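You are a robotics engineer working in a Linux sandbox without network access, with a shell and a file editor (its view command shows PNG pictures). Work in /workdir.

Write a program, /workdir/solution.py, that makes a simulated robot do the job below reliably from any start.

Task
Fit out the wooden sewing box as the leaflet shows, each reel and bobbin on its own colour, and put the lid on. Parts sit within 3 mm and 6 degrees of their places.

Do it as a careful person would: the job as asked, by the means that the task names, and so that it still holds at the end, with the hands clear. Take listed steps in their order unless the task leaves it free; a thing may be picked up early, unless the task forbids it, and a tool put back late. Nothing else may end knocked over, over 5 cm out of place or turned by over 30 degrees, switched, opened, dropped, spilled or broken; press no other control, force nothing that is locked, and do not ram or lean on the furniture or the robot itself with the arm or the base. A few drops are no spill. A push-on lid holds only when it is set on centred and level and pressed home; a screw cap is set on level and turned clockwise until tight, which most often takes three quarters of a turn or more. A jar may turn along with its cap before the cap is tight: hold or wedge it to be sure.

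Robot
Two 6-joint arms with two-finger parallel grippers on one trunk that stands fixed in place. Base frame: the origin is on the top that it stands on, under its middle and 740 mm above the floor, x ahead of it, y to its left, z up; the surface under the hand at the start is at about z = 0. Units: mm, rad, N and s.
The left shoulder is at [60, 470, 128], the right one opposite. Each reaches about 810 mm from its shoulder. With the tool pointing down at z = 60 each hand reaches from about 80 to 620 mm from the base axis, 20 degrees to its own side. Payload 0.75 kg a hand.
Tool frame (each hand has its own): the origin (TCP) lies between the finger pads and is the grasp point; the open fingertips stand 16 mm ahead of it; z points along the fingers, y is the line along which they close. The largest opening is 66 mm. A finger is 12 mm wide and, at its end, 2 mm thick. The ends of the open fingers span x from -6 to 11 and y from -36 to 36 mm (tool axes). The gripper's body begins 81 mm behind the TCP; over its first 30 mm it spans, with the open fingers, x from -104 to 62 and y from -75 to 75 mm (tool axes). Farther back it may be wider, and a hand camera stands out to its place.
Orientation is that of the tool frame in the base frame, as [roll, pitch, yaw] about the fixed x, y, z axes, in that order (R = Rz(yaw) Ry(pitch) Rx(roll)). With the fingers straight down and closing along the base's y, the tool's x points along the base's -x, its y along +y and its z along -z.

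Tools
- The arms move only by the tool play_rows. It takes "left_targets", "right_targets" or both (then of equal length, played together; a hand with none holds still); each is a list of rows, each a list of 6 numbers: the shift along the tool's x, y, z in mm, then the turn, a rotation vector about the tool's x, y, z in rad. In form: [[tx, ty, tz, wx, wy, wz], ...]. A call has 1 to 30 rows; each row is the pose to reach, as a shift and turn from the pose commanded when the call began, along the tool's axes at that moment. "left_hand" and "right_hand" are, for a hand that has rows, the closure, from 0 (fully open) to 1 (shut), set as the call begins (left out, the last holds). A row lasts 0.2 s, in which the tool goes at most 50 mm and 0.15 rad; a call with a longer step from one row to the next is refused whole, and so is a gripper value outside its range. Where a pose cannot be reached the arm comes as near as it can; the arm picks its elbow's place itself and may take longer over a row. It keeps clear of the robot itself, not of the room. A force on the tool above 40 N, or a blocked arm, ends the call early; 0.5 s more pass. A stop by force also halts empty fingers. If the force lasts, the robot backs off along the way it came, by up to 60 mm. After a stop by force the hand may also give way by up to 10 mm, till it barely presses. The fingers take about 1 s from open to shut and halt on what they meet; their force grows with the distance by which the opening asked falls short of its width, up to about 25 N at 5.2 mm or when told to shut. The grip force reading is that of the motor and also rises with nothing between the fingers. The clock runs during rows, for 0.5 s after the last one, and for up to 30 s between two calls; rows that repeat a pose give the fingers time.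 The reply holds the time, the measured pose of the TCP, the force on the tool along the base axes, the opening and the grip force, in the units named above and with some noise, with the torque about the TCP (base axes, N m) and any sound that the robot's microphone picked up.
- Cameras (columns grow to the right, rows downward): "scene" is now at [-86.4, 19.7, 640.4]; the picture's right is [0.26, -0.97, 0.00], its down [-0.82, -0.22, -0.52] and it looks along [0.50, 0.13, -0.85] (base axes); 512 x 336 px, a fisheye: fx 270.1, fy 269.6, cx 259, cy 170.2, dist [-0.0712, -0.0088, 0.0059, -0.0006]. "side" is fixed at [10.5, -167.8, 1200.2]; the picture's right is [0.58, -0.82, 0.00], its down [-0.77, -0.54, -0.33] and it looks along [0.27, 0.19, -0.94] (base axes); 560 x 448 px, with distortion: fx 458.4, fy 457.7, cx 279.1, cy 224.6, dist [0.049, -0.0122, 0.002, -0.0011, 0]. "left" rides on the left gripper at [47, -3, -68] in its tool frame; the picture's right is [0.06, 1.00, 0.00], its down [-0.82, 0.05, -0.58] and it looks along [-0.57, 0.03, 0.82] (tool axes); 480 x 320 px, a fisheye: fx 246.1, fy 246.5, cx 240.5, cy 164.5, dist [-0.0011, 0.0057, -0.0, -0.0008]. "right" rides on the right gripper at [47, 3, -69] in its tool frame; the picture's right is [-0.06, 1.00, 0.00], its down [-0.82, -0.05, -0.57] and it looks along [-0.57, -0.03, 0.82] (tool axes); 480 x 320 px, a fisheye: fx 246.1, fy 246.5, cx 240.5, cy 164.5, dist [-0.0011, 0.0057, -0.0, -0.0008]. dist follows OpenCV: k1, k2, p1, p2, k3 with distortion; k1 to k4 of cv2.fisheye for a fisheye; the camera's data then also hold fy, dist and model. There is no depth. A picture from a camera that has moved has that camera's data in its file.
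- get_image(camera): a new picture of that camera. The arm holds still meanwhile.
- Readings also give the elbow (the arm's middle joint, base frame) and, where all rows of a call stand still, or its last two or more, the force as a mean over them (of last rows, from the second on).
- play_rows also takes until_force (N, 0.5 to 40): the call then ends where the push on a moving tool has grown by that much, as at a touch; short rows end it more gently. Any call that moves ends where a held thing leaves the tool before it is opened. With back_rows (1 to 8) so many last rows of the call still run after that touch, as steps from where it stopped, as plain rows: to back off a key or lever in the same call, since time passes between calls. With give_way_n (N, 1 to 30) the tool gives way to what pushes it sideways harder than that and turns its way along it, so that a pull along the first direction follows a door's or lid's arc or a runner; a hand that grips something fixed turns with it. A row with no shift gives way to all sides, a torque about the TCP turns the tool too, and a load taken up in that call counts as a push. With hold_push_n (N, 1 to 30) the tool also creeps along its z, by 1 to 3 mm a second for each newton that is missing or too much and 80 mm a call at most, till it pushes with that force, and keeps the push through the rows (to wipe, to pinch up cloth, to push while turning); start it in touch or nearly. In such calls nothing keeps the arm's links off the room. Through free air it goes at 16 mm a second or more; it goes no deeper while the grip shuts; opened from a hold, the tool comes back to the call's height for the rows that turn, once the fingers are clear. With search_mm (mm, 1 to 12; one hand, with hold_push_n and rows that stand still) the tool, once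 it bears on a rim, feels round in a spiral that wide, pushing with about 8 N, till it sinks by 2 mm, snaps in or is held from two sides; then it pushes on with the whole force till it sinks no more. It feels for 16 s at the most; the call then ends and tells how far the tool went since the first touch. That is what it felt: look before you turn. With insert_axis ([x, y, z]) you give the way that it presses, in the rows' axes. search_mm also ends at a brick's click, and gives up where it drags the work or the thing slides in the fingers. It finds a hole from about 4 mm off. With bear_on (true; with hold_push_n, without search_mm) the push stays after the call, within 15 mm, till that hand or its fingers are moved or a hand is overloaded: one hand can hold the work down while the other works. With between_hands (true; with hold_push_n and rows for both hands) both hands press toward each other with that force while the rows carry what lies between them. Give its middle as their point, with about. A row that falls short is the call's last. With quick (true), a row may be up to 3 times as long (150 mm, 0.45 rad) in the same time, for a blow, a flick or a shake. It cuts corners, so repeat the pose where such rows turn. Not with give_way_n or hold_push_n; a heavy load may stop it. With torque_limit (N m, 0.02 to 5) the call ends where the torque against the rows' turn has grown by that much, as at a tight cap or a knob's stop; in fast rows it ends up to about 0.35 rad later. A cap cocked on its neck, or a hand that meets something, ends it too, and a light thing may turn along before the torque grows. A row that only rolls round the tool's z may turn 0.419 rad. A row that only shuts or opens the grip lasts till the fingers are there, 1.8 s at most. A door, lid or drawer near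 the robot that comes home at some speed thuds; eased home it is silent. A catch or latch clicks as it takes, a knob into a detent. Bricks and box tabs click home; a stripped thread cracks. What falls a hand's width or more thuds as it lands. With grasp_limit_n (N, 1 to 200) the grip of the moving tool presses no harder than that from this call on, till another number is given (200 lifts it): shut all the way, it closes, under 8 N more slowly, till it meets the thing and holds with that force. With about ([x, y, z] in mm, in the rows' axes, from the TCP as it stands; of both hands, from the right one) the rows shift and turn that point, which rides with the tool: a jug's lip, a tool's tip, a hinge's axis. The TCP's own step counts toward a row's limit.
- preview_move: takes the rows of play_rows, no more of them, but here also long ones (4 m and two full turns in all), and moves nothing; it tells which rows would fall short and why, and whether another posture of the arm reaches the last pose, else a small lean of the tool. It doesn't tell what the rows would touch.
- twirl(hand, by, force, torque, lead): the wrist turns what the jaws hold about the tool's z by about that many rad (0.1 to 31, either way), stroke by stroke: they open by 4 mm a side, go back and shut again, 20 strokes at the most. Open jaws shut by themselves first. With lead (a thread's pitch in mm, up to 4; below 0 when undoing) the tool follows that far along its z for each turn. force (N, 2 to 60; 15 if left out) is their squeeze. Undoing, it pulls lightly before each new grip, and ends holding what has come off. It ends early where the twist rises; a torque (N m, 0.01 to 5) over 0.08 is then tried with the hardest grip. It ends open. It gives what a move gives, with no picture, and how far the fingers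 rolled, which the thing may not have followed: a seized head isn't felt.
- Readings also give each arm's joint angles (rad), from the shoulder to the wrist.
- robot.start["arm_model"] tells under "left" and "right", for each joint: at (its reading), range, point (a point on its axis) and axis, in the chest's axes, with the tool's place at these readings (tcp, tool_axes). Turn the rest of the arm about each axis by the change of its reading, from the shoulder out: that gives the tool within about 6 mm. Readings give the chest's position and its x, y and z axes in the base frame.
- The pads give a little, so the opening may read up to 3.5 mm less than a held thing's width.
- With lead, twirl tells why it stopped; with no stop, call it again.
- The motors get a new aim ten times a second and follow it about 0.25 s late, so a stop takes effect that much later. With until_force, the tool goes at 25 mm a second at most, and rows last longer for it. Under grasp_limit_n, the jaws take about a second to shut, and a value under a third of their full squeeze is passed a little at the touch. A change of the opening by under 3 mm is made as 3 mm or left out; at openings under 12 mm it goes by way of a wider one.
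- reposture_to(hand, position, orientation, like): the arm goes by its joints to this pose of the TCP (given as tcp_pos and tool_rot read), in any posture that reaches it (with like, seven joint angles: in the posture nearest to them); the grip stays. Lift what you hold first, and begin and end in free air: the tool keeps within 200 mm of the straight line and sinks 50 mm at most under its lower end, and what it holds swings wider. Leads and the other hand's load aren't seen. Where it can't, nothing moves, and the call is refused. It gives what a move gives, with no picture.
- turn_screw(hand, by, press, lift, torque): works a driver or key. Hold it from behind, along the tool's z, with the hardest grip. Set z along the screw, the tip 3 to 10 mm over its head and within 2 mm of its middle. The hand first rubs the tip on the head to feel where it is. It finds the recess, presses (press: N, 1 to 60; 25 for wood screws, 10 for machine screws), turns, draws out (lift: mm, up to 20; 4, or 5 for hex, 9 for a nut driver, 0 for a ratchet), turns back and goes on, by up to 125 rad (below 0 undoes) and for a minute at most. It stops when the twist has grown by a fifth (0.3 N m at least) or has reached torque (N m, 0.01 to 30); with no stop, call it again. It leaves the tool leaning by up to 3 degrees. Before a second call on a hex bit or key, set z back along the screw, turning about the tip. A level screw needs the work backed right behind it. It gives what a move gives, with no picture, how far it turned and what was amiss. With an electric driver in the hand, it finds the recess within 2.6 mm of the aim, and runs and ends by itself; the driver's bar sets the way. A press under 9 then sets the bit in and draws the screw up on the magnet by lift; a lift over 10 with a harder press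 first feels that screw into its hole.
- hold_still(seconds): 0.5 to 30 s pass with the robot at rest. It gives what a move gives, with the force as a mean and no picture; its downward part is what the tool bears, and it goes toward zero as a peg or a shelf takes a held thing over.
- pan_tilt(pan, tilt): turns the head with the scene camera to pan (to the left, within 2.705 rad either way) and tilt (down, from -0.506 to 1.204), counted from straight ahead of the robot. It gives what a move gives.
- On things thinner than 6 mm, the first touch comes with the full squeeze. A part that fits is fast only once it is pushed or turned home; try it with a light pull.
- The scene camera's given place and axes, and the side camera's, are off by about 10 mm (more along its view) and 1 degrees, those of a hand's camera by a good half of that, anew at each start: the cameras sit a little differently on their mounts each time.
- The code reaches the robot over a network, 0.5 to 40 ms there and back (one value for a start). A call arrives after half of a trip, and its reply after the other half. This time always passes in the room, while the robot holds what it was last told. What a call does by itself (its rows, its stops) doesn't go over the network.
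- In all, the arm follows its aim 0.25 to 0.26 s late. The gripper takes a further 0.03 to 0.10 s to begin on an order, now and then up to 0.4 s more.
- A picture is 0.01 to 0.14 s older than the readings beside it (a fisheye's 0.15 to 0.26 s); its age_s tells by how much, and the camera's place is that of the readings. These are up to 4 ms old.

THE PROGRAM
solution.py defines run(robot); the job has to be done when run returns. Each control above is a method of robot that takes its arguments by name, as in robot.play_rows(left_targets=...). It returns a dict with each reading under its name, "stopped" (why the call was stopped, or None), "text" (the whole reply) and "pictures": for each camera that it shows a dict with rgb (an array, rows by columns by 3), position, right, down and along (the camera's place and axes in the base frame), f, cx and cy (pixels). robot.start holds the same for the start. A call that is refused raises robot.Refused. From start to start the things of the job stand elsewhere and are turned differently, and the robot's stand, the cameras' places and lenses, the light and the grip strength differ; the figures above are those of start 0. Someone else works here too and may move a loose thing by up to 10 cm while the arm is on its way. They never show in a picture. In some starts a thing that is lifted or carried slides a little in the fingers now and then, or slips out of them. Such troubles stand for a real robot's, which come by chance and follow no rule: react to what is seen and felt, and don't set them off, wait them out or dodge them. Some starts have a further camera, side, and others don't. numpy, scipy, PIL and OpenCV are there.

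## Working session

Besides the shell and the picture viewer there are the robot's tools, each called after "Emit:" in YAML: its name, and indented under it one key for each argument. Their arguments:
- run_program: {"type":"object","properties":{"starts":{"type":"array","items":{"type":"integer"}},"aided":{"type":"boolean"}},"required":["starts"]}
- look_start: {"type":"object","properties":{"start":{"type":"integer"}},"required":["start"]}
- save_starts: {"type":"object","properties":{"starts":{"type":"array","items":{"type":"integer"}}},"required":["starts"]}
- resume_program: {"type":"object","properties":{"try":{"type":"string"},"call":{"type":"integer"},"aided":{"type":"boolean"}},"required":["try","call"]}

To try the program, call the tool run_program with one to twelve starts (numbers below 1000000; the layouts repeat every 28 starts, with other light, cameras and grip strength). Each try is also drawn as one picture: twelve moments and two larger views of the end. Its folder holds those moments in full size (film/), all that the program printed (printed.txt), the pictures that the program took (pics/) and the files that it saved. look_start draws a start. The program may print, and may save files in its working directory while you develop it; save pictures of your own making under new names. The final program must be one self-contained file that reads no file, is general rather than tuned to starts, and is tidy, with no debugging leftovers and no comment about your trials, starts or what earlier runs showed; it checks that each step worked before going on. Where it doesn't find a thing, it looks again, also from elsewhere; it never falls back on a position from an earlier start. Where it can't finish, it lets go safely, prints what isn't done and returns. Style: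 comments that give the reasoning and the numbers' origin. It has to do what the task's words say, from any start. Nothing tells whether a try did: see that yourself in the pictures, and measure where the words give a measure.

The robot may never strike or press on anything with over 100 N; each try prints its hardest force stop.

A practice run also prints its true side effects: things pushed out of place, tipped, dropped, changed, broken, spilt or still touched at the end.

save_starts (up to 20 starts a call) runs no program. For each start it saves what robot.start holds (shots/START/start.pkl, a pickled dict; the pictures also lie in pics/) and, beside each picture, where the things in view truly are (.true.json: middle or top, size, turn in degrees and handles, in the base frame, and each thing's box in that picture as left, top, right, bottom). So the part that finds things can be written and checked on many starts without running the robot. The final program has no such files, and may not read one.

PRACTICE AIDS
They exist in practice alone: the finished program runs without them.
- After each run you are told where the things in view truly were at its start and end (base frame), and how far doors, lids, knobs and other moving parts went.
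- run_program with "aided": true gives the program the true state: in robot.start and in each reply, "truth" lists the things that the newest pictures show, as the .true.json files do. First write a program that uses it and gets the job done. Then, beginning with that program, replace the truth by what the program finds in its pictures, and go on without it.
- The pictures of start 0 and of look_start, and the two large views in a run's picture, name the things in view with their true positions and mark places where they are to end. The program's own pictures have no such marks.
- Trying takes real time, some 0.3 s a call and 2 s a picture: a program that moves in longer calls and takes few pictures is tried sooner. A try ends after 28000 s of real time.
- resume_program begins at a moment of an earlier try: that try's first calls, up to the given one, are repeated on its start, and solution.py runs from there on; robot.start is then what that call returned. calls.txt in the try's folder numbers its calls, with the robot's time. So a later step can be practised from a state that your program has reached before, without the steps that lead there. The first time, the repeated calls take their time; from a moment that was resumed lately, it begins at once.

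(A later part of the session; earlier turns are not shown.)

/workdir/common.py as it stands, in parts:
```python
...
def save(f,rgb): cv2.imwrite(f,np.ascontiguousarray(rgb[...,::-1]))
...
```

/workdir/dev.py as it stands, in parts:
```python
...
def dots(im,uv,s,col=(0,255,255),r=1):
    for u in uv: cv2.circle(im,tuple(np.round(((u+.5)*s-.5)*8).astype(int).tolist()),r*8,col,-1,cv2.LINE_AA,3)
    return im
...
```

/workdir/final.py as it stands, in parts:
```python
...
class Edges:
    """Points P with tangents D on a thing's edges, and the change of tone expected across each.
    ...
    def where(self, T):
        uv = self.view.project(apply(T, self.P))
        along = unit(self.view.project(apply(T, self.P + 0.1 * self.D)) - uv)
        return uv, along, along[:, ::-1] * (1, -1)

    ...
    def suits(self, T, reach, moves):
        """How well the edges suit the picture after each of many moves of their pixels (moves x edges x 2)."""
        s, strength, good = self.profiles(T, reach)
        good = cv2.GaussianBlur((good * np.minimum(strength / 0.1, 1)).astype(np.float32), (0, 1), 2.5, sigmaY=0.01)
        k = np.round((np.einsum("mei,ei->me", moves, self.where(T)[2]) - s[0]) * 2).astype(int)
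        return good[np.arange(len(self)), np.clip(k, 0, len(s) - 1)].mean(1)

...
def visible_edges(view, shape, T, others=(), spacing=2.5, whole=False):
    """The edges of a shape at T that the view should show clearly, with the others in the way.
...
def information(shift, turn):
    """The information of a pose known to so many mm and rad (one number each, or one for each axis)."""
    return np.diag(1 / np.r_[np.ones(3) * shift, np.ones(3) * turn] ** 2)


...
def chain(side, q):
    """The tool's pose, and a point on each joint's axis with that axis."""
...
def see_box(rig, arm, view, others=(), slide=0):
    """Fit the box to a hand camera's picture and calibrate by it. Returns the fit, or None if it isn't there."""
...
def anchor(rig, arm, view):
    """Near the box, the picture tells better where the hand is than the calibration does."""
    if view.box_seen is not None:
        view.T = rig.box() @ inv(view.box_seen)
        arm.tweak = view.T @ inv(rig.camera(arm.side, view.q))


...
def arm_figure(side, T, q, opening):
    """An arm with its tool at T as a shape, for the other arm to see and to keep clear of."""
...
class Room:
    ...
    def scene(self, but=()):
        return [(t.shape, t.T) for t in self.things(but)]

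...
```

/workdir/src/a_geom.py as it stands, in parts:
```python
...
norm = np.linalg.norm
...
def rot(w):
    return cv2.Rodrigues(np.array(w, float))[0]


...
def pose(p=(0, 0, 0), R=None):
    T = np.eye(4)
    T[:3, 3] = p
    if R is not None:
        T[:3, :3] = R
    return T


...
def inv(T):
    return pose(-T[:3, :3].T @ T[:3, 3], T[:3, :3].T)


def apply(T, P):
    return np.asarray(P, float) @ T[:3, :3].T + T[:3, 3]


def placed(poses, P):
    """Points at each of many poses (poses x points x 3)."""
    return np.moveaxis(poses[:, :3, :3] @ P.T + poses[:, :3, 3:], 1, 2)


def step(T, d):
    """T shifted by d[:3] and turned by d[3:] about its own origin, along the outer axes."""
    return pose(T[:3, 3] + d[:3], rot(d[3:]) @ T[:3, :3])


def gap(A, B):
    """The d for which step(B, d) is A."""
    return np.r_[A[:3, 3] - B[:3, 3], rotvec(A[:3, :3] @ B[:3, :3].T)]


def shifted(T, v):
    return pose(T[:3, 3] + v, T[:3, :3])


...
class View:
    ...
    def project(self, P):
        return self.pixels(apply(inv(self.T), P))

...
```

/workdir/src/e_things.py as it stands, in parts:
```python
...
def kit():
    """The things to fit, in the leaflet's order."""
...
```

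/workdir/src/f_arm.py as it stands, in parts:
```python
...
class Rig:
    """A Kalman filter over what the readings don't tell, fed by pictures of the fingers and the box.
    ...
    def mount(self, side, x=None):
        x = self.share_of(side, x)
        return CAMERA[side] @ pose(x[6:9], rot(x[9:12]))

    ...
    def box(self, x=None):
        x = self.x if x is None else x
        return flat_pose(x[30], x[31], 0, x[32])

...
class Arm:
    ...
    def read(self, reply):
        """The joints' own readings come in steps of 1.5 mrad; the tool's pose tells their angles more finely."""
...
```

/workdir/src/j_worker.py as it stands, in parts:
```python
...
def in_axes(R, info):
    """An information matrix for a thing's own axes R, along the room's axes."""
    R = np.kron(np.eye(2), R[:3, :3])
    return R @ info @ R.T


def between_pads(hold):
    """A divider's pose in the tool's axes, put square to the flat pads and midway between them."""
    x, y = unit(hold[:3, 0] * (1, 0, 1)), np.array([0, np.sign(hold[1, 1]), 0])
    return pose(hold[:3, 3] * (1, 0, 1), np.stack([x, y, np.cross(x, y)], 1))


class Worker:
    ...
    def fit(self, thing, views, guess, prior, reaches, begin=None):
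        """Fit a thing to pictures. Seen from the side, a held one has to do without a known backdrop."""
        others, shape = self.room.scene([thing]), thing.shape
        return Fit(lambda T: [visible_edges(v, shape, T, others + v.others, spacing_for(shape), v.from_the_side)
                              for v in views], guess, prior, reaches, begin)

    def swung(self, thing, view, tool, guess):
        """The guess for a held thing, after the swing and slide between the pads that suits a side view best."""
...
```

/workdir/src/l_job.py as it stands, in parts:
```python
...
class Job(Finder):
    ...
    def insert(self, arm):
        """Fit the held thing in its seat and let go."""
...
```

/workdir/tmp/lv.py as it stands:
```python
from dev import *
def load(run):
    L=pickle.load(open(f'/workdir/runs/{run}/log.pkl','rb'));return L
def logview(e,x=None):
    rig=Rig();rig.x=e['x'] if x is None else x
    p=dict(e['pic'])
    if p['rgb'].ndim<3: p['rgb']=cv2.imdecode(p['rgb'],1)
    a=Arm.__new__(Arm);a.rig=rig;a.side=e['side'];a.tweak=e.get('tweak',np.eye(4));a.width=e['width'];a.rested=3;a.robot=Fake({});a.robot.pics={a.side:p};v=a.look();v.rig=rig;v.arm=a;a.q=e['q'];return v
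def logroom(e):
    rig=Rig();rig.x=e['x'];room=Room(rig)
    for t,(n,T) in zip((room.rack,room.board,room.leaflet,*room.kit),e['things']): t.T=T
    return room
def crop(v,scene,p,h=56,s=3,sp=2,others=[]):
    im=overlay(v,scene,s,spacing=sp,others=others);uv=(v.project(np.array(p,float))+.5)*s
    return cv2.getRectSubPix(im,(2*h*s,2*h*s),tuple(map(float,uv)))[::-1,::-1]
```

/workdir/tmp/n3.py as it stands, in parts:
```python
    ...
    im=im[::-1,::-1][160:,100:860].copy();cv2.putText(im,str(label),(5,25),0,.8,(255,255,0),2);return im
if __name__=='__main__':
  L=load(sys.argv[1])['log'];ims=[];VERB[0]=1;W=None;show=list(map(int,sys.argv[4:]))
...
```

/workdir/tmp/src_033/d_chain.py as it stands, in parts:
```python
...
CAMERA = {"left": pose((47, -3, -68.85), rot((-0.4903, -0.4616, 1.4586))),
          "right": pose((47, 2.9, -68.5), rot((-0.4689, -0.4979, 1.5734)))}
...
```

```bash
cd /workdir; cat > tmp/t1.py <<'E'
import sys
sys.path.insert(0,'/workdir/tmp')
from lv import *
L=load('034_start98')['log']
for i in (54,55,58,60,62,86,88,106):
    print(i,L[i]['side'],[{k:v for k,v in t.items() if k not in('box','size')} for t in L[i]['truth'] if 'divider' in t['name'] or 'box' in t['name']])
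E
./py tmp/t1.py | cut -c1-700; cat tmp/n2.py; grep -h "attempts" runs/03[014]*/notes.txt | wc -l
```

```text
54 left [{'name': 'wooden sewing box', 'centre': [262.0, 41.0, 34.0], 'yaw': -82.0, 'tilt': 0, 'foot_top_z': [0.0, 68.0]}, {'name': 'long divider', 'centre': [262.0, 41.0, 32.0], 'yaw': 98.0, 'tilt': 0, 'foot_top_z': [10.0, 54.0]}, {'name': 'short divider', 'centre': [364.0, -177.0, 30.0], 'yaw': 0.0, 'tilt': 0, 'foot_top_z': [8.0, 52.0]}, {'name': 'short divider', 'centre': [405.0, 3.0, 123.0], 'yaw': 90.0, 'tilt': 0, 'foot_top_z': [101.0, 145.0]}]
55 left [{'name': 'wooden sewing box', 'centre': [262.0, 41.0, 34.0], 'yaw': -82.0, 'tilt': 0, 'foot_top_z': [0.0, 68.0]}, {'name': 'long divider', 'centre': [262.0, 41.0, 32.0], 'yaw': 98.0, 'tilt': 0, 'foot_top_z': [10.0, 54.0]}, {'name': 'short divider', 'centre': [364.0, -177.0, 30.0], 'yaw': 0.0, 'tilt': 0, 'foot_top_z': [8.0, 52.0]}, {'name': 'short divider', 'centre': [256.0, 85.0, 101.0], 'yaw': -172.0, 'tilt': 0, 'foot_top_z': [79.0, 124.0]}]
58 right [{'name': 'wooden sewing box', 'centre': [262.0, 41.0, 34.0], 'yaw': -82.0, 'tilt': 0, 'foot_top_z': [0.0, 68.0]}, {'name': 'long divider', 'centre': [262.0, 41.0, 32.0], 'yaw': 98.0, 'tilt': 0, 'foot_top_z': [10.0, 54.0]}, {'name': 'short divider', 'centre': [364.0, -177.0, 30.0], 'yaw': 0.0, 'tilt': 0, 'foot_top_z': [8.0, 52.0]}, {'name': 'short divider', 'centre': [256.0, 85.0, 102.0], 'yaw': -172.0, 'tilt': 1, 'foot_top_z': [80.0, 124.0]}]
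60 right [{'name': 'wooden sewing box', 'centre': [262.0, 41.0, 34.0], 'yaw': -82.0, 'tilt': 0, 'foot_top_z': [0.0, 68.0]}, {'name': 'long divider', 'centre': [262.0, 41.0, 32.0], 'yaw': 98.0, 'tilt': 0, 'foot_top_z': [10.0, 54.0]}, {'name': 'short divider', 'centre': [364.0, -177.0, 30.0], 'yaw': 0.0, 'tilt': 0, 'foot_top_z': [8.0, 52.0]}, {'name': 'short divider', 'centre': [259.0, 84.0, 93.0], 'yaw': -172.0, 'tilt': 0, 'foot_top_z': [71.0, 116.0]}]
62 right [{'name': 'wooden sewing box', 'centre': [262.0, 41.0, 34.0], 'yaw': -82.0, 'tilt': 0, 'foot_top_z': [0.0, 68.0]}, {'name': 'long divider', 'centre': [262.0, 41.0, 32.0], 'yaw': 98.0, 'tilt': 0, 'foot_top_z': [10.0, 54.0]}, {'name': 'short divider', 'centre': [364.0, -177.0, 30.0], 'yaw': 0.0, 'tilt': 0, 'foot_top_z': [8.0, 52.0]}, {'name': 'short divider', 'centre': [259.0, 85.0, 79.0], 'yaw': -172.0, 'tilt': 7, 'foot_top_z': [46.0, 112.0]}]
86 right [{'name': 'wooden sewing box', 'centre': [269.0, 42.0, 34.0], 'yaw': -83.0, 'tilt': 0, 'foot_top_z': [0.0, 68.0]}, {'name': 'long divider', 'centre': [269.0, 42.0, 32.0], 'yaw': 97.0, 'tilt': 0, 'foot_top_z': [10.0, 54.0]}, {'name': 'short divider', 'centre': [364.0, -177.0, 30.0], 'yaw': 0.0, 'tilt': 0, 'foot_top_z': [8.0, 52.0]}, {'name': 'short divider', 'centre': [263.0, 85.0, 40.0], 'yaw': -173.0, 'tilt': 1, 'foot_top_z': [17.0, 63.0]}]
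88 right [{'name': 'wooden sewing box', 'centre': [269.0, 42.0, 34.0], 'yaw': -83.0, 'tilt': 0, 'foot_top_z': [0.0, 68.0]}, {'name': 'long divider', 'centre': [269.0, 42.0, 32.0], 'yaw': 97.0, 'tilt': 0, 'foot_top_z': [10.0, 54.0]}, {'name': 'short divider', 'centre': [364.0, -177.0, 30.0], 'yaw': 0.0, 'tilt': 0, 'foot_top_z': [8.0, 52.0]}, {'name': 'short divider', 'centre': [264.0, 85.0, 41.0], 'yaw': -173.0, 'tilt': 0, 'foot_top_z': [18.0, 64.0]}]
106 right [{'name': 'wooden sewing box', 'centre': [274.0, 41.0, 34.0], 'yaw': -84.0, 'tilt': 0, 'foot_top_z': [0.0, 68.0]}, {'name': 'long divider', 'centre': [275.0, 41.0, 32.0], 'yaw': 96.0, 'tilt': 0, 'foot_top_z': [10.0, 54.0]}, {'name': 'short divider', 'centre': [364.0, -177.0, 30.0], 'yaw': 0.0, 'tilt': 0, 'foot_top_z': [8.0, 52.0]}, {'name': 'short divider', 'centre': [270.0, 84.0, 44.0], 'yaw': -174.0, 'tilt': 1, 'foot_top_z': [20.0, 68.0]}]
# n2.py run pic... : whole picture with box and the current thing as believed just after
exec(open('tmp/lv.py').read())
L=load(sys.argv[1])['log'];ims=[];S=float(os.environ.get('S',2)) if 'os' in globals() else 2
for i in map(int,sys.argv[2:]):
    e=L[i-1];j=i
    if j<len(L)-1 and L[j]['side']!=e['side'] and e['held'] and np.allclose(L[j]['other'][0],e['q'],atol=2e-3): j+=1
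    n=L[min(j,len(L)-1)];v=logview(dict(e,tweak=np.eye(4)),n['x']);room=logroom(n)
    for t,s in zip(room.kit,n['seated']): t.seated=s
    k=[t.name for t in room.kit].index(e['tag']) if e['tag'] in [t.name for t in room.kit] else 0
    if e['tag']=='short divider' and n['seated'][1]: k=2
    th=room.kit[k]
    a=v.arm;f=see_box(v.rig,a,v,room.scene([room.box]))
    T=th.T
    if n['held']==th.name: T=n['tweak']@v.rig.tool(n['side'],e['q'] if e['side']==n['side'] else e['other'][0],n['x'])@n['hold']
    print(i,e['side'],e['tag'],f and (f.count,round(f.share,2)))
    im=big(np.clip(v.rgb*1.3,0,255).astype(np.uint8),2)
    if T is not None:
        ed=visible_edges(v,th.shape,T,room.scene([th]),3);dots(im,v.project(apply(T,ed.P)),2)
    ed=visible_edges(v,BOX,v.rig.box(),[(th.shape,T)] if T is not None else [],6);dots(im,v.project(apply(v.rig.box(),ed.P)),2,(255,0,255))
    ims.append(im[::-1,::-1][:,100:860].copy());cv2.putText(ims[-1],str(i),(5,25),0,.8,(255,255,0),2)
save('tmp/o.png',tile(ims,2))
430
```

```bash
cd /workdir; ./py tmp/n2.py 034_start98 55 56 60 61
```

```text
55 left short divider (669, np.float64(0.89))
56 left short divider (777, np.float64(0.89))
60 left short divider (742, np.float64(0.87))
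61 right short divider (892, np.float64(0.82))
```

View /workdir/tmp/o.png

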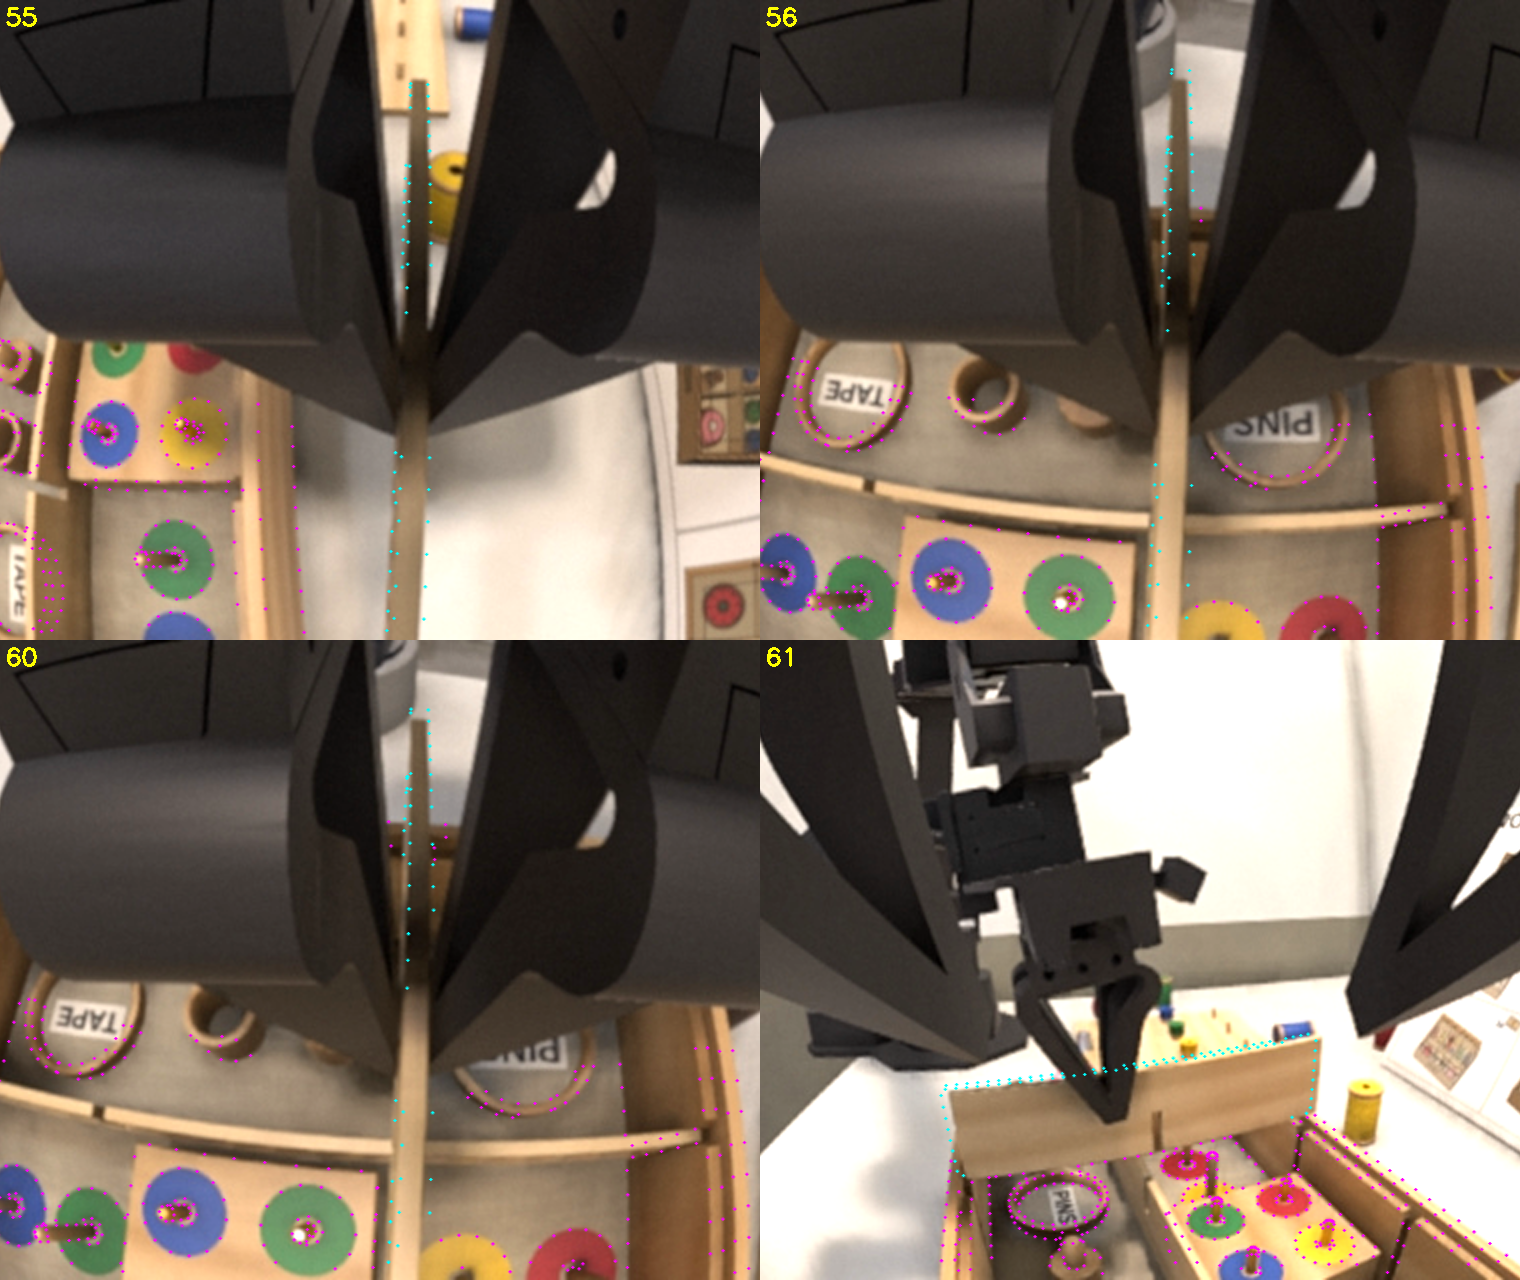

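```bash
cd /workdir; cat > tmp/ml.py <<'E'
# replay measure_load with helper: entries i (holder), i+1 (helper)
exec(open('tmp/lv.py').read())
def setup(L,i):
    e,h=L[i],L[i+1]
    job=Job.__new__(Job);job.rig=Rig();job.rig.x=h['x'].copy();job.rig.P*=0.01;job.room=logroom(e);job.room.rig=job.rig
    for t,s in zip(job.room.kit,e['seated']): t.seated=s
    k=[t.name for t in job.room.kit].index(e['held'])
    if e['held']=='short divider' and e['seated'][1]: k=2
    th=job.room.kit[k];views=[]
    for a in (e,h):
        v=logview(dict(a,tweak=np.eye(4)),job.rig.x);v.arm.rig=job.rig
        v.others=[]
        if a is h: v.others=[arm_figure(e['side'],tool,e['q'],e['width'])]
        v.box_fit=see_box(job.rig,v.arm,v,job.room.scene([job.room.box])+v.others)
        if a is e: tool=v.T@inv(job.rig.mount(e['side']));th.T=tool@e['hold']
        views.append(v)
    for v in views: anchor(job.rig,v.arm,v)
    views[1].from_the_side=True
    tool=views[0].T@inv(job.rig.mount(e['side']))
    return job,th,views,tool,tool@between_pads(e['hold']) if th.shape.flat else tool@e['hold']
if __name__=='__main__':
    L=load('034_start98')['log']
    job,th,views,tool,guess=setup(L,59)
    seat=job.rig.box()@th.seat
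    print('guess',(inv(seat)@guess)[:3,3])
    g=job.swung(th,views[1],tool,guess);print('swung',(inv(seat)@g)[:3,3])
    others=job.room.scene([th])+views[1].others
    ed=visible_edges(views[1],th.shape,guess,others,1.5,True);a=np.abs(ed.D[:,0])<0.5;print(len(ed),a.sum(),ed.vague[a].sum())
    ed=Edges(views[1],ed.P[a],ed.D[a],ed.change[a])
    xs=np.arange(-6,6.1,0.75);poses=np.array([shifted(guess,guess[:3,0]*x) for x in xs])
    print(np.c_[xs,100*ed.suits(guess,70,views[1].project(placed(poses,ed.P))-ed.where(guess)[0])].T)
    print(np.unique(ed.P[:,:2].round(1),axis=0,return_counts=True))
    f=job.fit(th,views,g,in_axes(tool,information((1.5,0.4,1.5),(0.006,0.02,0.006))),(4,3,2));print('fit',(inv(seat)@f.T)[:3,3],f.share)
    v=views[1];im=big(v.rgb,4);dots(im,v.project(apply(guess,ed.P)),4)
    uv=v.project(apply(guess,(0,0,22)))*4
    save('tmp/o.png',cv2.getRectSubPix(im,(900,420),tuple(map(float,uv)))[::-1,::-1])
E
./py tmp/ml.py
```

```text
guess [ 3.55 -1.14 61.11]
swung [ 3.26 -1.14 60.92]
255 56 56
[[-6.   -5.25 -4.5  -3.75 -3.   -2.25 -1.5  -0.75  0.    0.75  1.5   2.25  3.    3.75  4.5   5.25  6.  ]
 [13.28 16.66 23.12 29.84 37.98 46.47 54.85 59.19 62.3  55.5  46.71 33.44 23.32 17.18 13.62  9.91  6.92]]
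(array([[-89.8,  -2. ],
       [-89.8,   0. ],
       [ -2.3,  -2. ],
       [  2.3,   0. ],
       [  2.3,   2. ],
       [ 89.8,  -2. ],
       [ 89.8,   0. ]]), array([18,  1,  9,  1,  8, 18,  1]))
fit [ 3.47 -0.99 61.05] 0.6485148514851485
```

View /workdir/tmp/o.png

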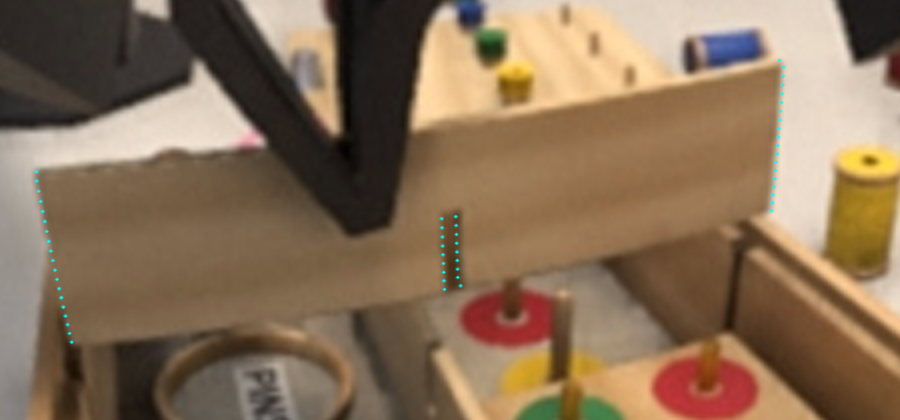

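```bash
cd /workdir; cat > tmp/t2.py <<'E'
exec(open('tmp/lv.py').read())
np.set_printoptions(precision=2,suppress=True)
import glob
L=load('034_start98')['log']
def dq(e):
    p=e['pic'];u,_,vt=np.linalg.svd(np.stack([p[k] for k in ("right","down","along")],1));T=pose(p['position'],u@vt)@inv(CAMERA[e['side']])
    return gap(T,chain(e['side'],e['q'])[0])*(1,1,1,57,57,57)
for i in range(52,70): print(i,L[i]['side'],dq(L[i]),L[i]['q'],L[i]['tweak'][:3,3])
for d in sorted(glob.glob('runs/034*')):
    L=load(d[5:])['log'];D=np.array([dq(e) for e in L]);n=norm(D[:,:3],axis=1)
    print(d,np.median(D,0),np.percentile(n,[50,90,99,100]),(n>1).sum())
E
./py tmp/t2.py
```

```text
52 left [ 0.27 -3.54 -1.39  0.03 -0.02  0.05] [-0.89  0.69  0.74 -0.08  1.59 -2.48] [0. 0. 0.]
53 left [ 0.58 -3.3  -1.47  0.04 -0.05 -0.  ] [-0.88  0.7   0.79 -0.07  1.54 -2.47] [-0.51  0.38 -0.71]
54 left [ 0.4  -3.34 -1.78  0.07 -0.    0.03] [-0.88  0.71  0.8  -0.08  1.53 -2.47] [-0.4  -0.14 -0.44]
55 left [ 3.63 -0.18 -1.76  0.06 -0.05  0.04] [-1.22  0.25  1.63  0.14  1.23  1.73] [0. 0. 0.]
56 right [-0.33  0.17  0.23  0.09  0.    0.08] [ 1.03 -0.05  1.95  0.62  0.57 -0.89] [0. 0. 0.]
57 left [ 3.56 -0.19 -1.77  0.03 -0.08  0.  ] [-1.22  0.24  1.63  0.14  1.23  1.73] [-0.54  0.48 -0.77]
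58 right [-0.33  0.17  0.12  0.08  0.01  0.08] [ 1.03 -0.05  1.95  0.62  0.57 -0.89] [ 0.52 -0.55 -0.14]
59 left [ 3.68  0.12 -1.64  0.12 -0.02  0.01] [-1.21  0.26  1.63  0.15  1.21  1.73] [-0.44  0.6  -0.68]
60 right [-0.14 -0.05  0.05  0.03 -0.01  0.06] [ 1.02 -0.05  1.95  0.62  0.57 -0.9 ] [ 0.4  -0.43 -0.14]
61 left [ 3.81  0.44 -1.64  0.08 -0.    0.07] [-1.22  0.28  1.66  0.15  1.16  1.72] [-0.37  0.4  -0.54]
62 right [-0.29  0.12 -0.03  0.11 -0.02 -0.  ] [ 1.03 -0.04  1.96  0.62  0.56 -0.9 ] [ 0.19 -0.34 -0.03]
63 left [ 3.25  0.26 -2.09  0.1  -0.05 -0.03] [-1.15  0.28  1.6   0.02  1.25  1.83] [-0.22  0.19 -0.73]
64 right [-0.3   0.11  0.02  0.07 -0.01  0.  ] [ 1.03 -0.04  1.96  0.62  0.56 -0.9 ] [ 0.27 -0.42 -0.08]
65 left [ 3.37  0.32 -2.32  0.06 -0.06  0.02] [-1.15  0.3   1.63  0.    1.2   1.84] [-0.18  0.34 -0.48]
66 right [-0.46  0.29  0.33  0.05 -0.02 -0.  ] [ 1.03 -0.04  1.96  0.62  0.56 -0.9 ] [ 0.29 -0.25 -0.11]
67 left [ 2.96 -0.25 -2.62  0.03  0.    0.04] [-1.08  0.31  1.56 -0.13  1.3   1.94] [-0.04  0.29 -0.29]
68 right [-0.46  0.28  0.3   0.04 -0.01 -0.  ] [ 1.03 -0.04  1.96  0.62  0.56 -0.9 ] [ 0.22 -0.19 -0.18]
69 left [ 2.98  0.18 -2.53  0.06 -0.06  0.  ] [-1.08  0.33  1.59 -0.14  1.27  1.95] [-0.08  0.23 -0.36]
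runs/034_start100 [-0.36 -0.   -0.09 -0.06 -0.01 -0.1 ] [0.54 0.76 0.88 0.95] 0
runs/034_start102 [-0.26  0.21  0.12  0.01 -0.09 -0.04] [0.65 0.89 1.04 1.1 ] 6
runs/034_start103 [-0.2   0.09 -0.02 -0.01 -0.1  -0.07] [0.43 0.69 0.87 1.08] 1
runs/034_start105 [-0.05 -0.55  0.08  0.08 -0.02 -0.12] [0.67 0.93 1.12 1.22] 14
runs/034_start107 [ 0.1  -0.36 -0.06 -0.06 -0.01 -0.11] [0.51 0.74 0.96 1.02] 2
runs/034_start108 [ 0.15 -0.27  0.01  0.04 -0.02 -0.14] [0.48 0.71 0.93 0.99] 0
runs/034_start109 [-0.31 -0.31 -0.03 -0.09  0.08 -0.03] [0.58 0.92 1.13 1.27] 11
runs/034_start110 [ 0.19 -0.44  0.03 -0.02  0.02 -0.07] [0.58 0.86 1.08 1.19] 6
runs/034_start111 [ 0.24 -0.63 -1.37 -0.06 -0.06 -0.06] [5.89 6.4  6.9  6.94] 147
runs/034_start96 [ 0.54 -0.22 -0.41 -0.04 -0.01 -0.03] [2.52 3.14 3.38 3.58] 249
runs/034_start98 [-0.21 -0.08 -2.17  0.07 -0.03  0.04] [3.5  3.91 4.11 4.17] 146
runs/034_start99 [ 0.35 -0.16 -0.04 -0.04  0.02 -0.04] [0.54 0.81 0.97 1.13] 3
```

```bash
cd /workdir; cat > tmp/t3.py <<'E'
exec(open('tmp/lv.py').read())
np.set_printoptions(precision=2,suppress=True)
import glob
def camT(p):
    u,_,vt=np.linalg.svd(np.stack([p[k] for k in ("right","down","along")],1));return pose(p['position'],u@vt)
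for d in sorted(glob.glob('runs/03[0-4]*')):
    try: A=load(d[5:])
    except Exception: continue
    L=A['log'];s=A['start'];out=[]
    for side in ('left','right'):
        D=np.array([gap(inv(chain(side,e['q'])[0])@camT(e['pic']),CAMERA[side])*(1,1,1,57,57,57) for e in L if e['side']==side])
        T=pose(s[side+'_tcp_pos'],Rotation.from_euler('xyz',s[side+'_tool_rot']).as_matrix())
        d0=gap(inv(T)@camT(s['pictures'][side]),CAMERA[side])*(1,1,1,57,57,57)
        out.append('%s %s sd %.2f start %s'%(side[0],np.median(D,0)[:3],D[:,:3].std(0).max(),(d0-np.median(D,0))[:3]))
    if d[5:8] in('034','030') : print(d[5:],*out)
print(s['text'][:1500] if 'text' in s else s.keys())
E
./py tmp/t3.py
```

```text
030_start33 l [0.23 0.16 0.04] sd 0.43 start [-0.18  0.72 -0.12] r [ 0.24 -0.25 -0.05] sd 0.29 start [-0.49  0.21  0.15]
030_start5 l [-0.23 -0.24  0.06] sd 0.53 start [ 1.14  0.07 -0.18] r [-0.27 -0.22 -0.04] sd 0.38 start [ 0.    0.4  -0.47]
030_start61 l [ 0.26  0.07 -0.09] sd 0.47 start [-0.22  0.56 -0.24] r [ 0.29 -0.32 -0.09] sd 0.39 start [-0.71 -0.07 -0.05]
030_start81 l [ 0.24  0.25 -0.09] sd 0.51 start [ 0.45  0.45 -0.04] r [ 0.1  -0.44 -0.06] sd 0.39 start [-0.61  0.15  0.02]
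030_start82 l [ 0.19  0.51 -0.08] sd 0.46 start [-0.11  0.67 -0.05] r [ 0.25 -0.37 -0.12] sd 0.34 start [-0.46 -0.12 -0.12]
030_start83 l [ 0.25  0.07 -0.01] sd 0.45 start [ 0.2   0.66 -0.01] r [-0.16 -0.38 -0.07] sd 0.36 start [ 0.07  0.4  -0.12]
030_start85 l [-0.24 -0.23  0.11] sd 0.39 start [ 0.72  0.08 -0.15] r [-0.22  0.04  0.05] sd 0.25 start [-0.01  0.3   0.01]
030_start86 l [ 0.21  0.62 -0.08] sd 0.41 start [-0.77  0.18  0.06] r [ 0.32 -0.29 -0.16] sd 0.35 start [ 0.03 -0.11 -0.12]
030_start91 l [ 0.05  0.65 -0.16] sd 0.45 start [-0.63 -0.03  0.42] r [ 0.27  0.19 -0.1 ] sd 0.47 start [-0.36 -0.64  0.02]
030_start92 l [-0.24  0.5   0.06] sd 0.37 start [-0.14 -0.6   0.1 ] r [ 0.15  0.1  -0.07] sd 0.34 start [ 0.17 -0.41  0.09]
030_start93 l [-0.2   0.41  0.05] sd 0.40 start [-0.22 -0.7   0.31] r [ 0.06  0.13 -0.08] sd 0.32 start [ 0.19 -0.2  -0.01]
030_start95 l [ 0.18  0.33 -0.02] sd 0.39 start [-0.6   0.13  0.1 ] r [ 0.14  0.16 -0.13] sd 0.32 start [ 0.06 -0.6   0.35]
034_start100 l [ 0.3  -0.02  0.05] sd 0.33 start [0.18 0.08 0.32] r [ 0.15 -0.34  0.18] sd 0.24 start [-0.17  0.59 -0.02]
034_start102 l [ 0.23 -0.13 -0.07] sd 0.47 start [ 0.59  0.55 -0.18] r [-0.35 -0.34 -0.08] sd 0.31 start [ 0.18  0.28 -0.03]
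034_start103 l [0.18 0.01 0.1 ] sd 0.31 start [ 0.26 -0.05  0.27] r [-0.21 -0.24 -0.02] sd 0.31 start [0.02 0.07 0.13]
034_start105 l [-0.32  0.01 -0.06] sd 0.53 start [ 0.3  -0.29 -0.28] r [-0.28  0.04 -0.01] sd 0.41 start [0.73 0.32 0.13]
034_start107 l [-0.21  0.26  0.11] sd 0.38 start [-0.1  -0.32 -0.45] r [-0.11  0.14  0.04] sd 0.25 start [ 0.74 -0.12 -0.02]
034_start108 l [-0.25  0.32  0.09] sd 0.42 start [-0.06 -0.15 -0.23] r [-0.16  0.08  0.  ] sd 0.26 start [ 0.76  0.08 -0.08]
034_start109 l [ 0.08 -0.13  0.14] sd 0.43 start [ 0.16  0.01 -0.07] r [-0.16 -0.18  0.01] sd 0.32 start [-0.07  0.36 -0.21]
034_start110 l [-0.34  0.21  0.08] sd 0.42 start [ 0.26 -0.34 -0.12] r [-0.02  0.21 -0.03] sd 0.32 start [ 0.57 -0.1  -0.05]
034_start111 l [-3.53  0.69  4.94] sd 0.38 start [-0.42  0.26  0.2 ] r [ 0.23 -0.3  -0.03] sd 0.30 start [ 0.18 -0.04  0.25]
034_start96 l [-1.5   0.13  2.28] sd 0.40 start [0.36 0.44 0.08] r [-0.1  -0.42  0.08] sd 0.31 start [-0.36  0.48 -0.22]
034_start98 l [2.96 0.17 2.1 ] sd 0.38 start [-0.59 -0.45 -0.07] r [ 0.14  0.28 -0.01] sd 0.19 start [ 0.13 -0.06 -0.02]
034_start99 l [-0.04  0.36  0.07] sd 0.41 start [-0.42 -0.19 -0.19] r [ 0.15  0.23 -0.07] sd 0.27 start [ 0.37 -0.32 -0.01]
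time_s: 0.0
left_tcp_pos: [306.0, 378.3, 279.2]
left_tool_rot: [3.138, -0.005, 3.14]
left_force: [0.2, -0.1, 0.5]
left_moment: [-0.01, 0.04, -0.02]
left_grip_width: 65.9
left_gripper_force: 0.1
left_joint angles: [0.358, -0.304, 0.0, 1.717, -0.002, 1.735, 0.356]
left_elbow: [29.0, 480.9, 432.1]
right_tcp_pos: [396.0, -470.0, 204.6]
right_tool_rot: [-3.14, -0.009, 3.14]
right_force: [-0.7, -0.2, 0.1]
right_moment: [0.0, 0.01, 0.05]
right_grip_width: 65.9
right_gripper_force: 0.2
right_joint angles: [0.002, -0.068, 0.0, 1.73, -0.002, 1.491, 0.002]
right_elbow: [99.0, -470.0, 430.8]
chest position: [-0.1, 0.0, 128.1]
chest axes: [[1.0, 0.0, 0.0], [0.0, 1.0, 0.0], [0.0, 0.0, 1.0]]
head pan, tilt: [0.201, 0.955]
```

```bash
cd /workdir; cat > tmp/t4.py <<'E'
exec(open('tmp/lv.py').read())
np.set_printoptions(precision=2,suppress=True)
import glob
def camT(p):
    u,_,vt=np.linalg.svd(np.stack([p[k] for k in ("right","down","along")],1));return pose(p['position'],u@vt)
for d in ['034_start100','034_start105','034_start98','034_start111','030_start5']:
    A=load(d);L=A['log']
    for side in ('left','right'):
        E=[e for e in L if e['side']==side];TT=[chain(side,e['q'])[0] for e in E];CC=[camT(e['pic']) for e in E]
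        def res(x): 
            M=CAMERA[side]@pose(x[:3],rot(x[3:6]/300))
            return np.array([gap(c@inv(M),step(T,x[6:]/(1,1,1,300,300,300)))*(1,1,1,300,300,300) for T,c in zip(TT,CC)])
        r=least_squares(lambda x:np.r_[res(x).ravel(),x*0.01],np.zeros(12))
        R=res(r.x);print(d,side,r.x,'sd',R.std(0),'max',abs(R).max(0),'succ',np.diff(R,axis=0).std(0))
print({k:v for k,v in L[5]['pic'].items() if k!='rgb'})
E
./py tmp/t4.py; grep -n "CAMERA\|view\.q" src/*.py; sed -n 1,12p runs/034_start98/calls.txt | cut -c1-200
```

```text
034_start100 left [ 0.12 -0.17  0.22  0.04 -0.1   0.25 -0.48  0.06  0.24 -0.35 -0.03 -0.27] sd [0.14 0.15 0.16 0.18 0.19 0.19] max [0.36 0.41 0.54 0.43 0.55 0.48] succ [0.2  0.2  0.23 0.24 0.25 0.27]
034_start100 right [-0.17 -0.43  0.03  0.01  0.05  0.17  0.37  0.01  0.05 -0.34 -0.06 -0.41] sd [0.16 0.15 0.15 0.18 0.16 0.21] max [0.42 0.44 0.34 0.42 0.36 0.51] succ [0.18 0.22 0.24 0.23 0.25 0.26]
034_start105 left [ 0.08 -0.22  0.23  0.08 -0.08  0.28 -0.01 -0.64  0.38  0.4  -0.09 -0.44] sd [0.14 0.17 0.16 0.19 0.18 0.2 ] max [0.4  0.46 0.38 0.55 0.48 0.49] succ [0.19 0.23 0.2  0.26 0.25 0.29]
034_start105 right [-0.15 -0.09  0.05 -0.01 -0.31  0.51 -0.24  0.59  0.24  0.38 -0.11 -0.11] sd [0.15 0.17 0.14 0.18 0.2  0.19] max [0.49 0.37 0.34 0.48 0.51 0.4 ] succ [0.21 0.22 0.2  0.27 0.25 0.27]
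034_start98 left [ 0.33 -3.83  0.32  0.1  -0.21  0.35  0.4  -0.24  0.32  0.41 -0.23  0.58] sd [0.15 0.16 0.17 0.18 0.19 0.18] max [0.46 0.44 0.44 0.55 0.5  0.65] succ [0.21 0.21 0.23 0.25 0.28 0.26]
034_start98 right [ 0.04  0.12 -0.17 -0.03 -0.08  0.21 -0.33  0.11 -0.12  0.45 -0.2   0.36] sd [0.11 0.12 0.14 0.22 0.15 0.23] max [0.36 0.33 0.36 0.45 0.3  0.43] succ [0.14 0.16 0.18 0.18 0.16 0.19]
034_start111 left [ 0.24 -0.14  6.4   0.08 -0.16  0.27  0.28  0.44  0.33 -0.33 -0.32 -0.01] sd [0.17 0.16 0.16 0.19 0.17 0.18] max [0.67 0.41 0.41 0.43 0.47 0.53] succ [0.22 0.21 0.21 0.26 0.24 0.25]
034_start111 right [-0.07 -0.03  0.03  0.02 -0.27  0.47  0.08 -0.47  0.07 -0.29 -0.32  0.2 ] sd [0.14 0.14 0.15 0.19 0.2  0.17] max [0.37 0.3  0.35 0.43 0.56 0.42] succ [0.19 0.21 0.21 0.25 0.28 0.24]
030_start5 left [ 0.01 -0.19  0.28  0.04 -0.07  0.22 -0.57 -0.33  0.44 -0.54 -0.22 -0.74] sd [0.15 0.13 0.17 0.19 0.17 0.21] max [0.4  0.35 0.55 0.52 0.44 0.63] succ [0.21 0.18 0.22 0.27 0.25 0.28]
030_start5 right [-0.22  0.04 -0.08  0.03 -0.01  0.23  0.34  0.28 -0.04 -0.49 -0.24 -0.78] sd [0.16 0.15 0.14 0.18 0.16 0.18] max [0.44 0.39 0.44 0.47 0.37 0.42] succ [0.24 0.21 0.21 0.26 0.22 0.26]
{'position': array([202.8, -36.3, 247.1]), 'right': array([-0.5 ,  0.87,  0.01]), 'down': array([0.75, 0.42, 0.51]), 'along': array([ 0.44,  0.26, -0.86]), 'f': 246.1, 'cx': 240.5, 'cy': 164.5, 'fy': 246.5, 'dist': array([-0.  ,  0.01, -0.  , -0.  ]), 'model': 'fisheye', 'age_s': 0.255}
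src/d_chain.py:13:CAMERA = {"left": pose((47, -3, -68.85), rot((-0.4903, -0.4616, 1.4586))),
src/f_arm.py:30:        return CAMERA[side] @ pose(x[6:9], rot(x[9:12]))
src/f_arm.py:239:        view.q = joints_for(self.side, view.T @ inv(CAMERA[self.side]))
src/f_arm.py:240:        view.side, view.T = self.side, self.tweak @ self.rig.camera(self.side, view.q)
src/g_box.py:3:    view.T, guess = rig.camera(arm.side, view.q), rig.box()
src/g_box.py:7:        return gap(rig.camera(arm.side, view.q, x) @ seen, rig.box(x))
src/g_box.py:39:        arm.tweak = view.T @ inv(rig.camera(arm.side, view.q))
src/l_job.py:237:        sight = unit(thing.middle - (arm.tool @ CAMERA[arm.side])[:3, 3]) * (1, 1, 0) * (part.round and part.width < 40)
1 1.3 s reposture_to
2 2.8 s play_rows
3 2.8 s get_image
4 3.7 s reposture_to
5 5.4 s play_rows
6 5.4 s get_image
7 6.6 s pan_tilt
8 7.6 s hold_still
9 7.7 s get_image
10 14.2 s play_rows
11 14.2 s get_image
12 19.3 s play_rows
```

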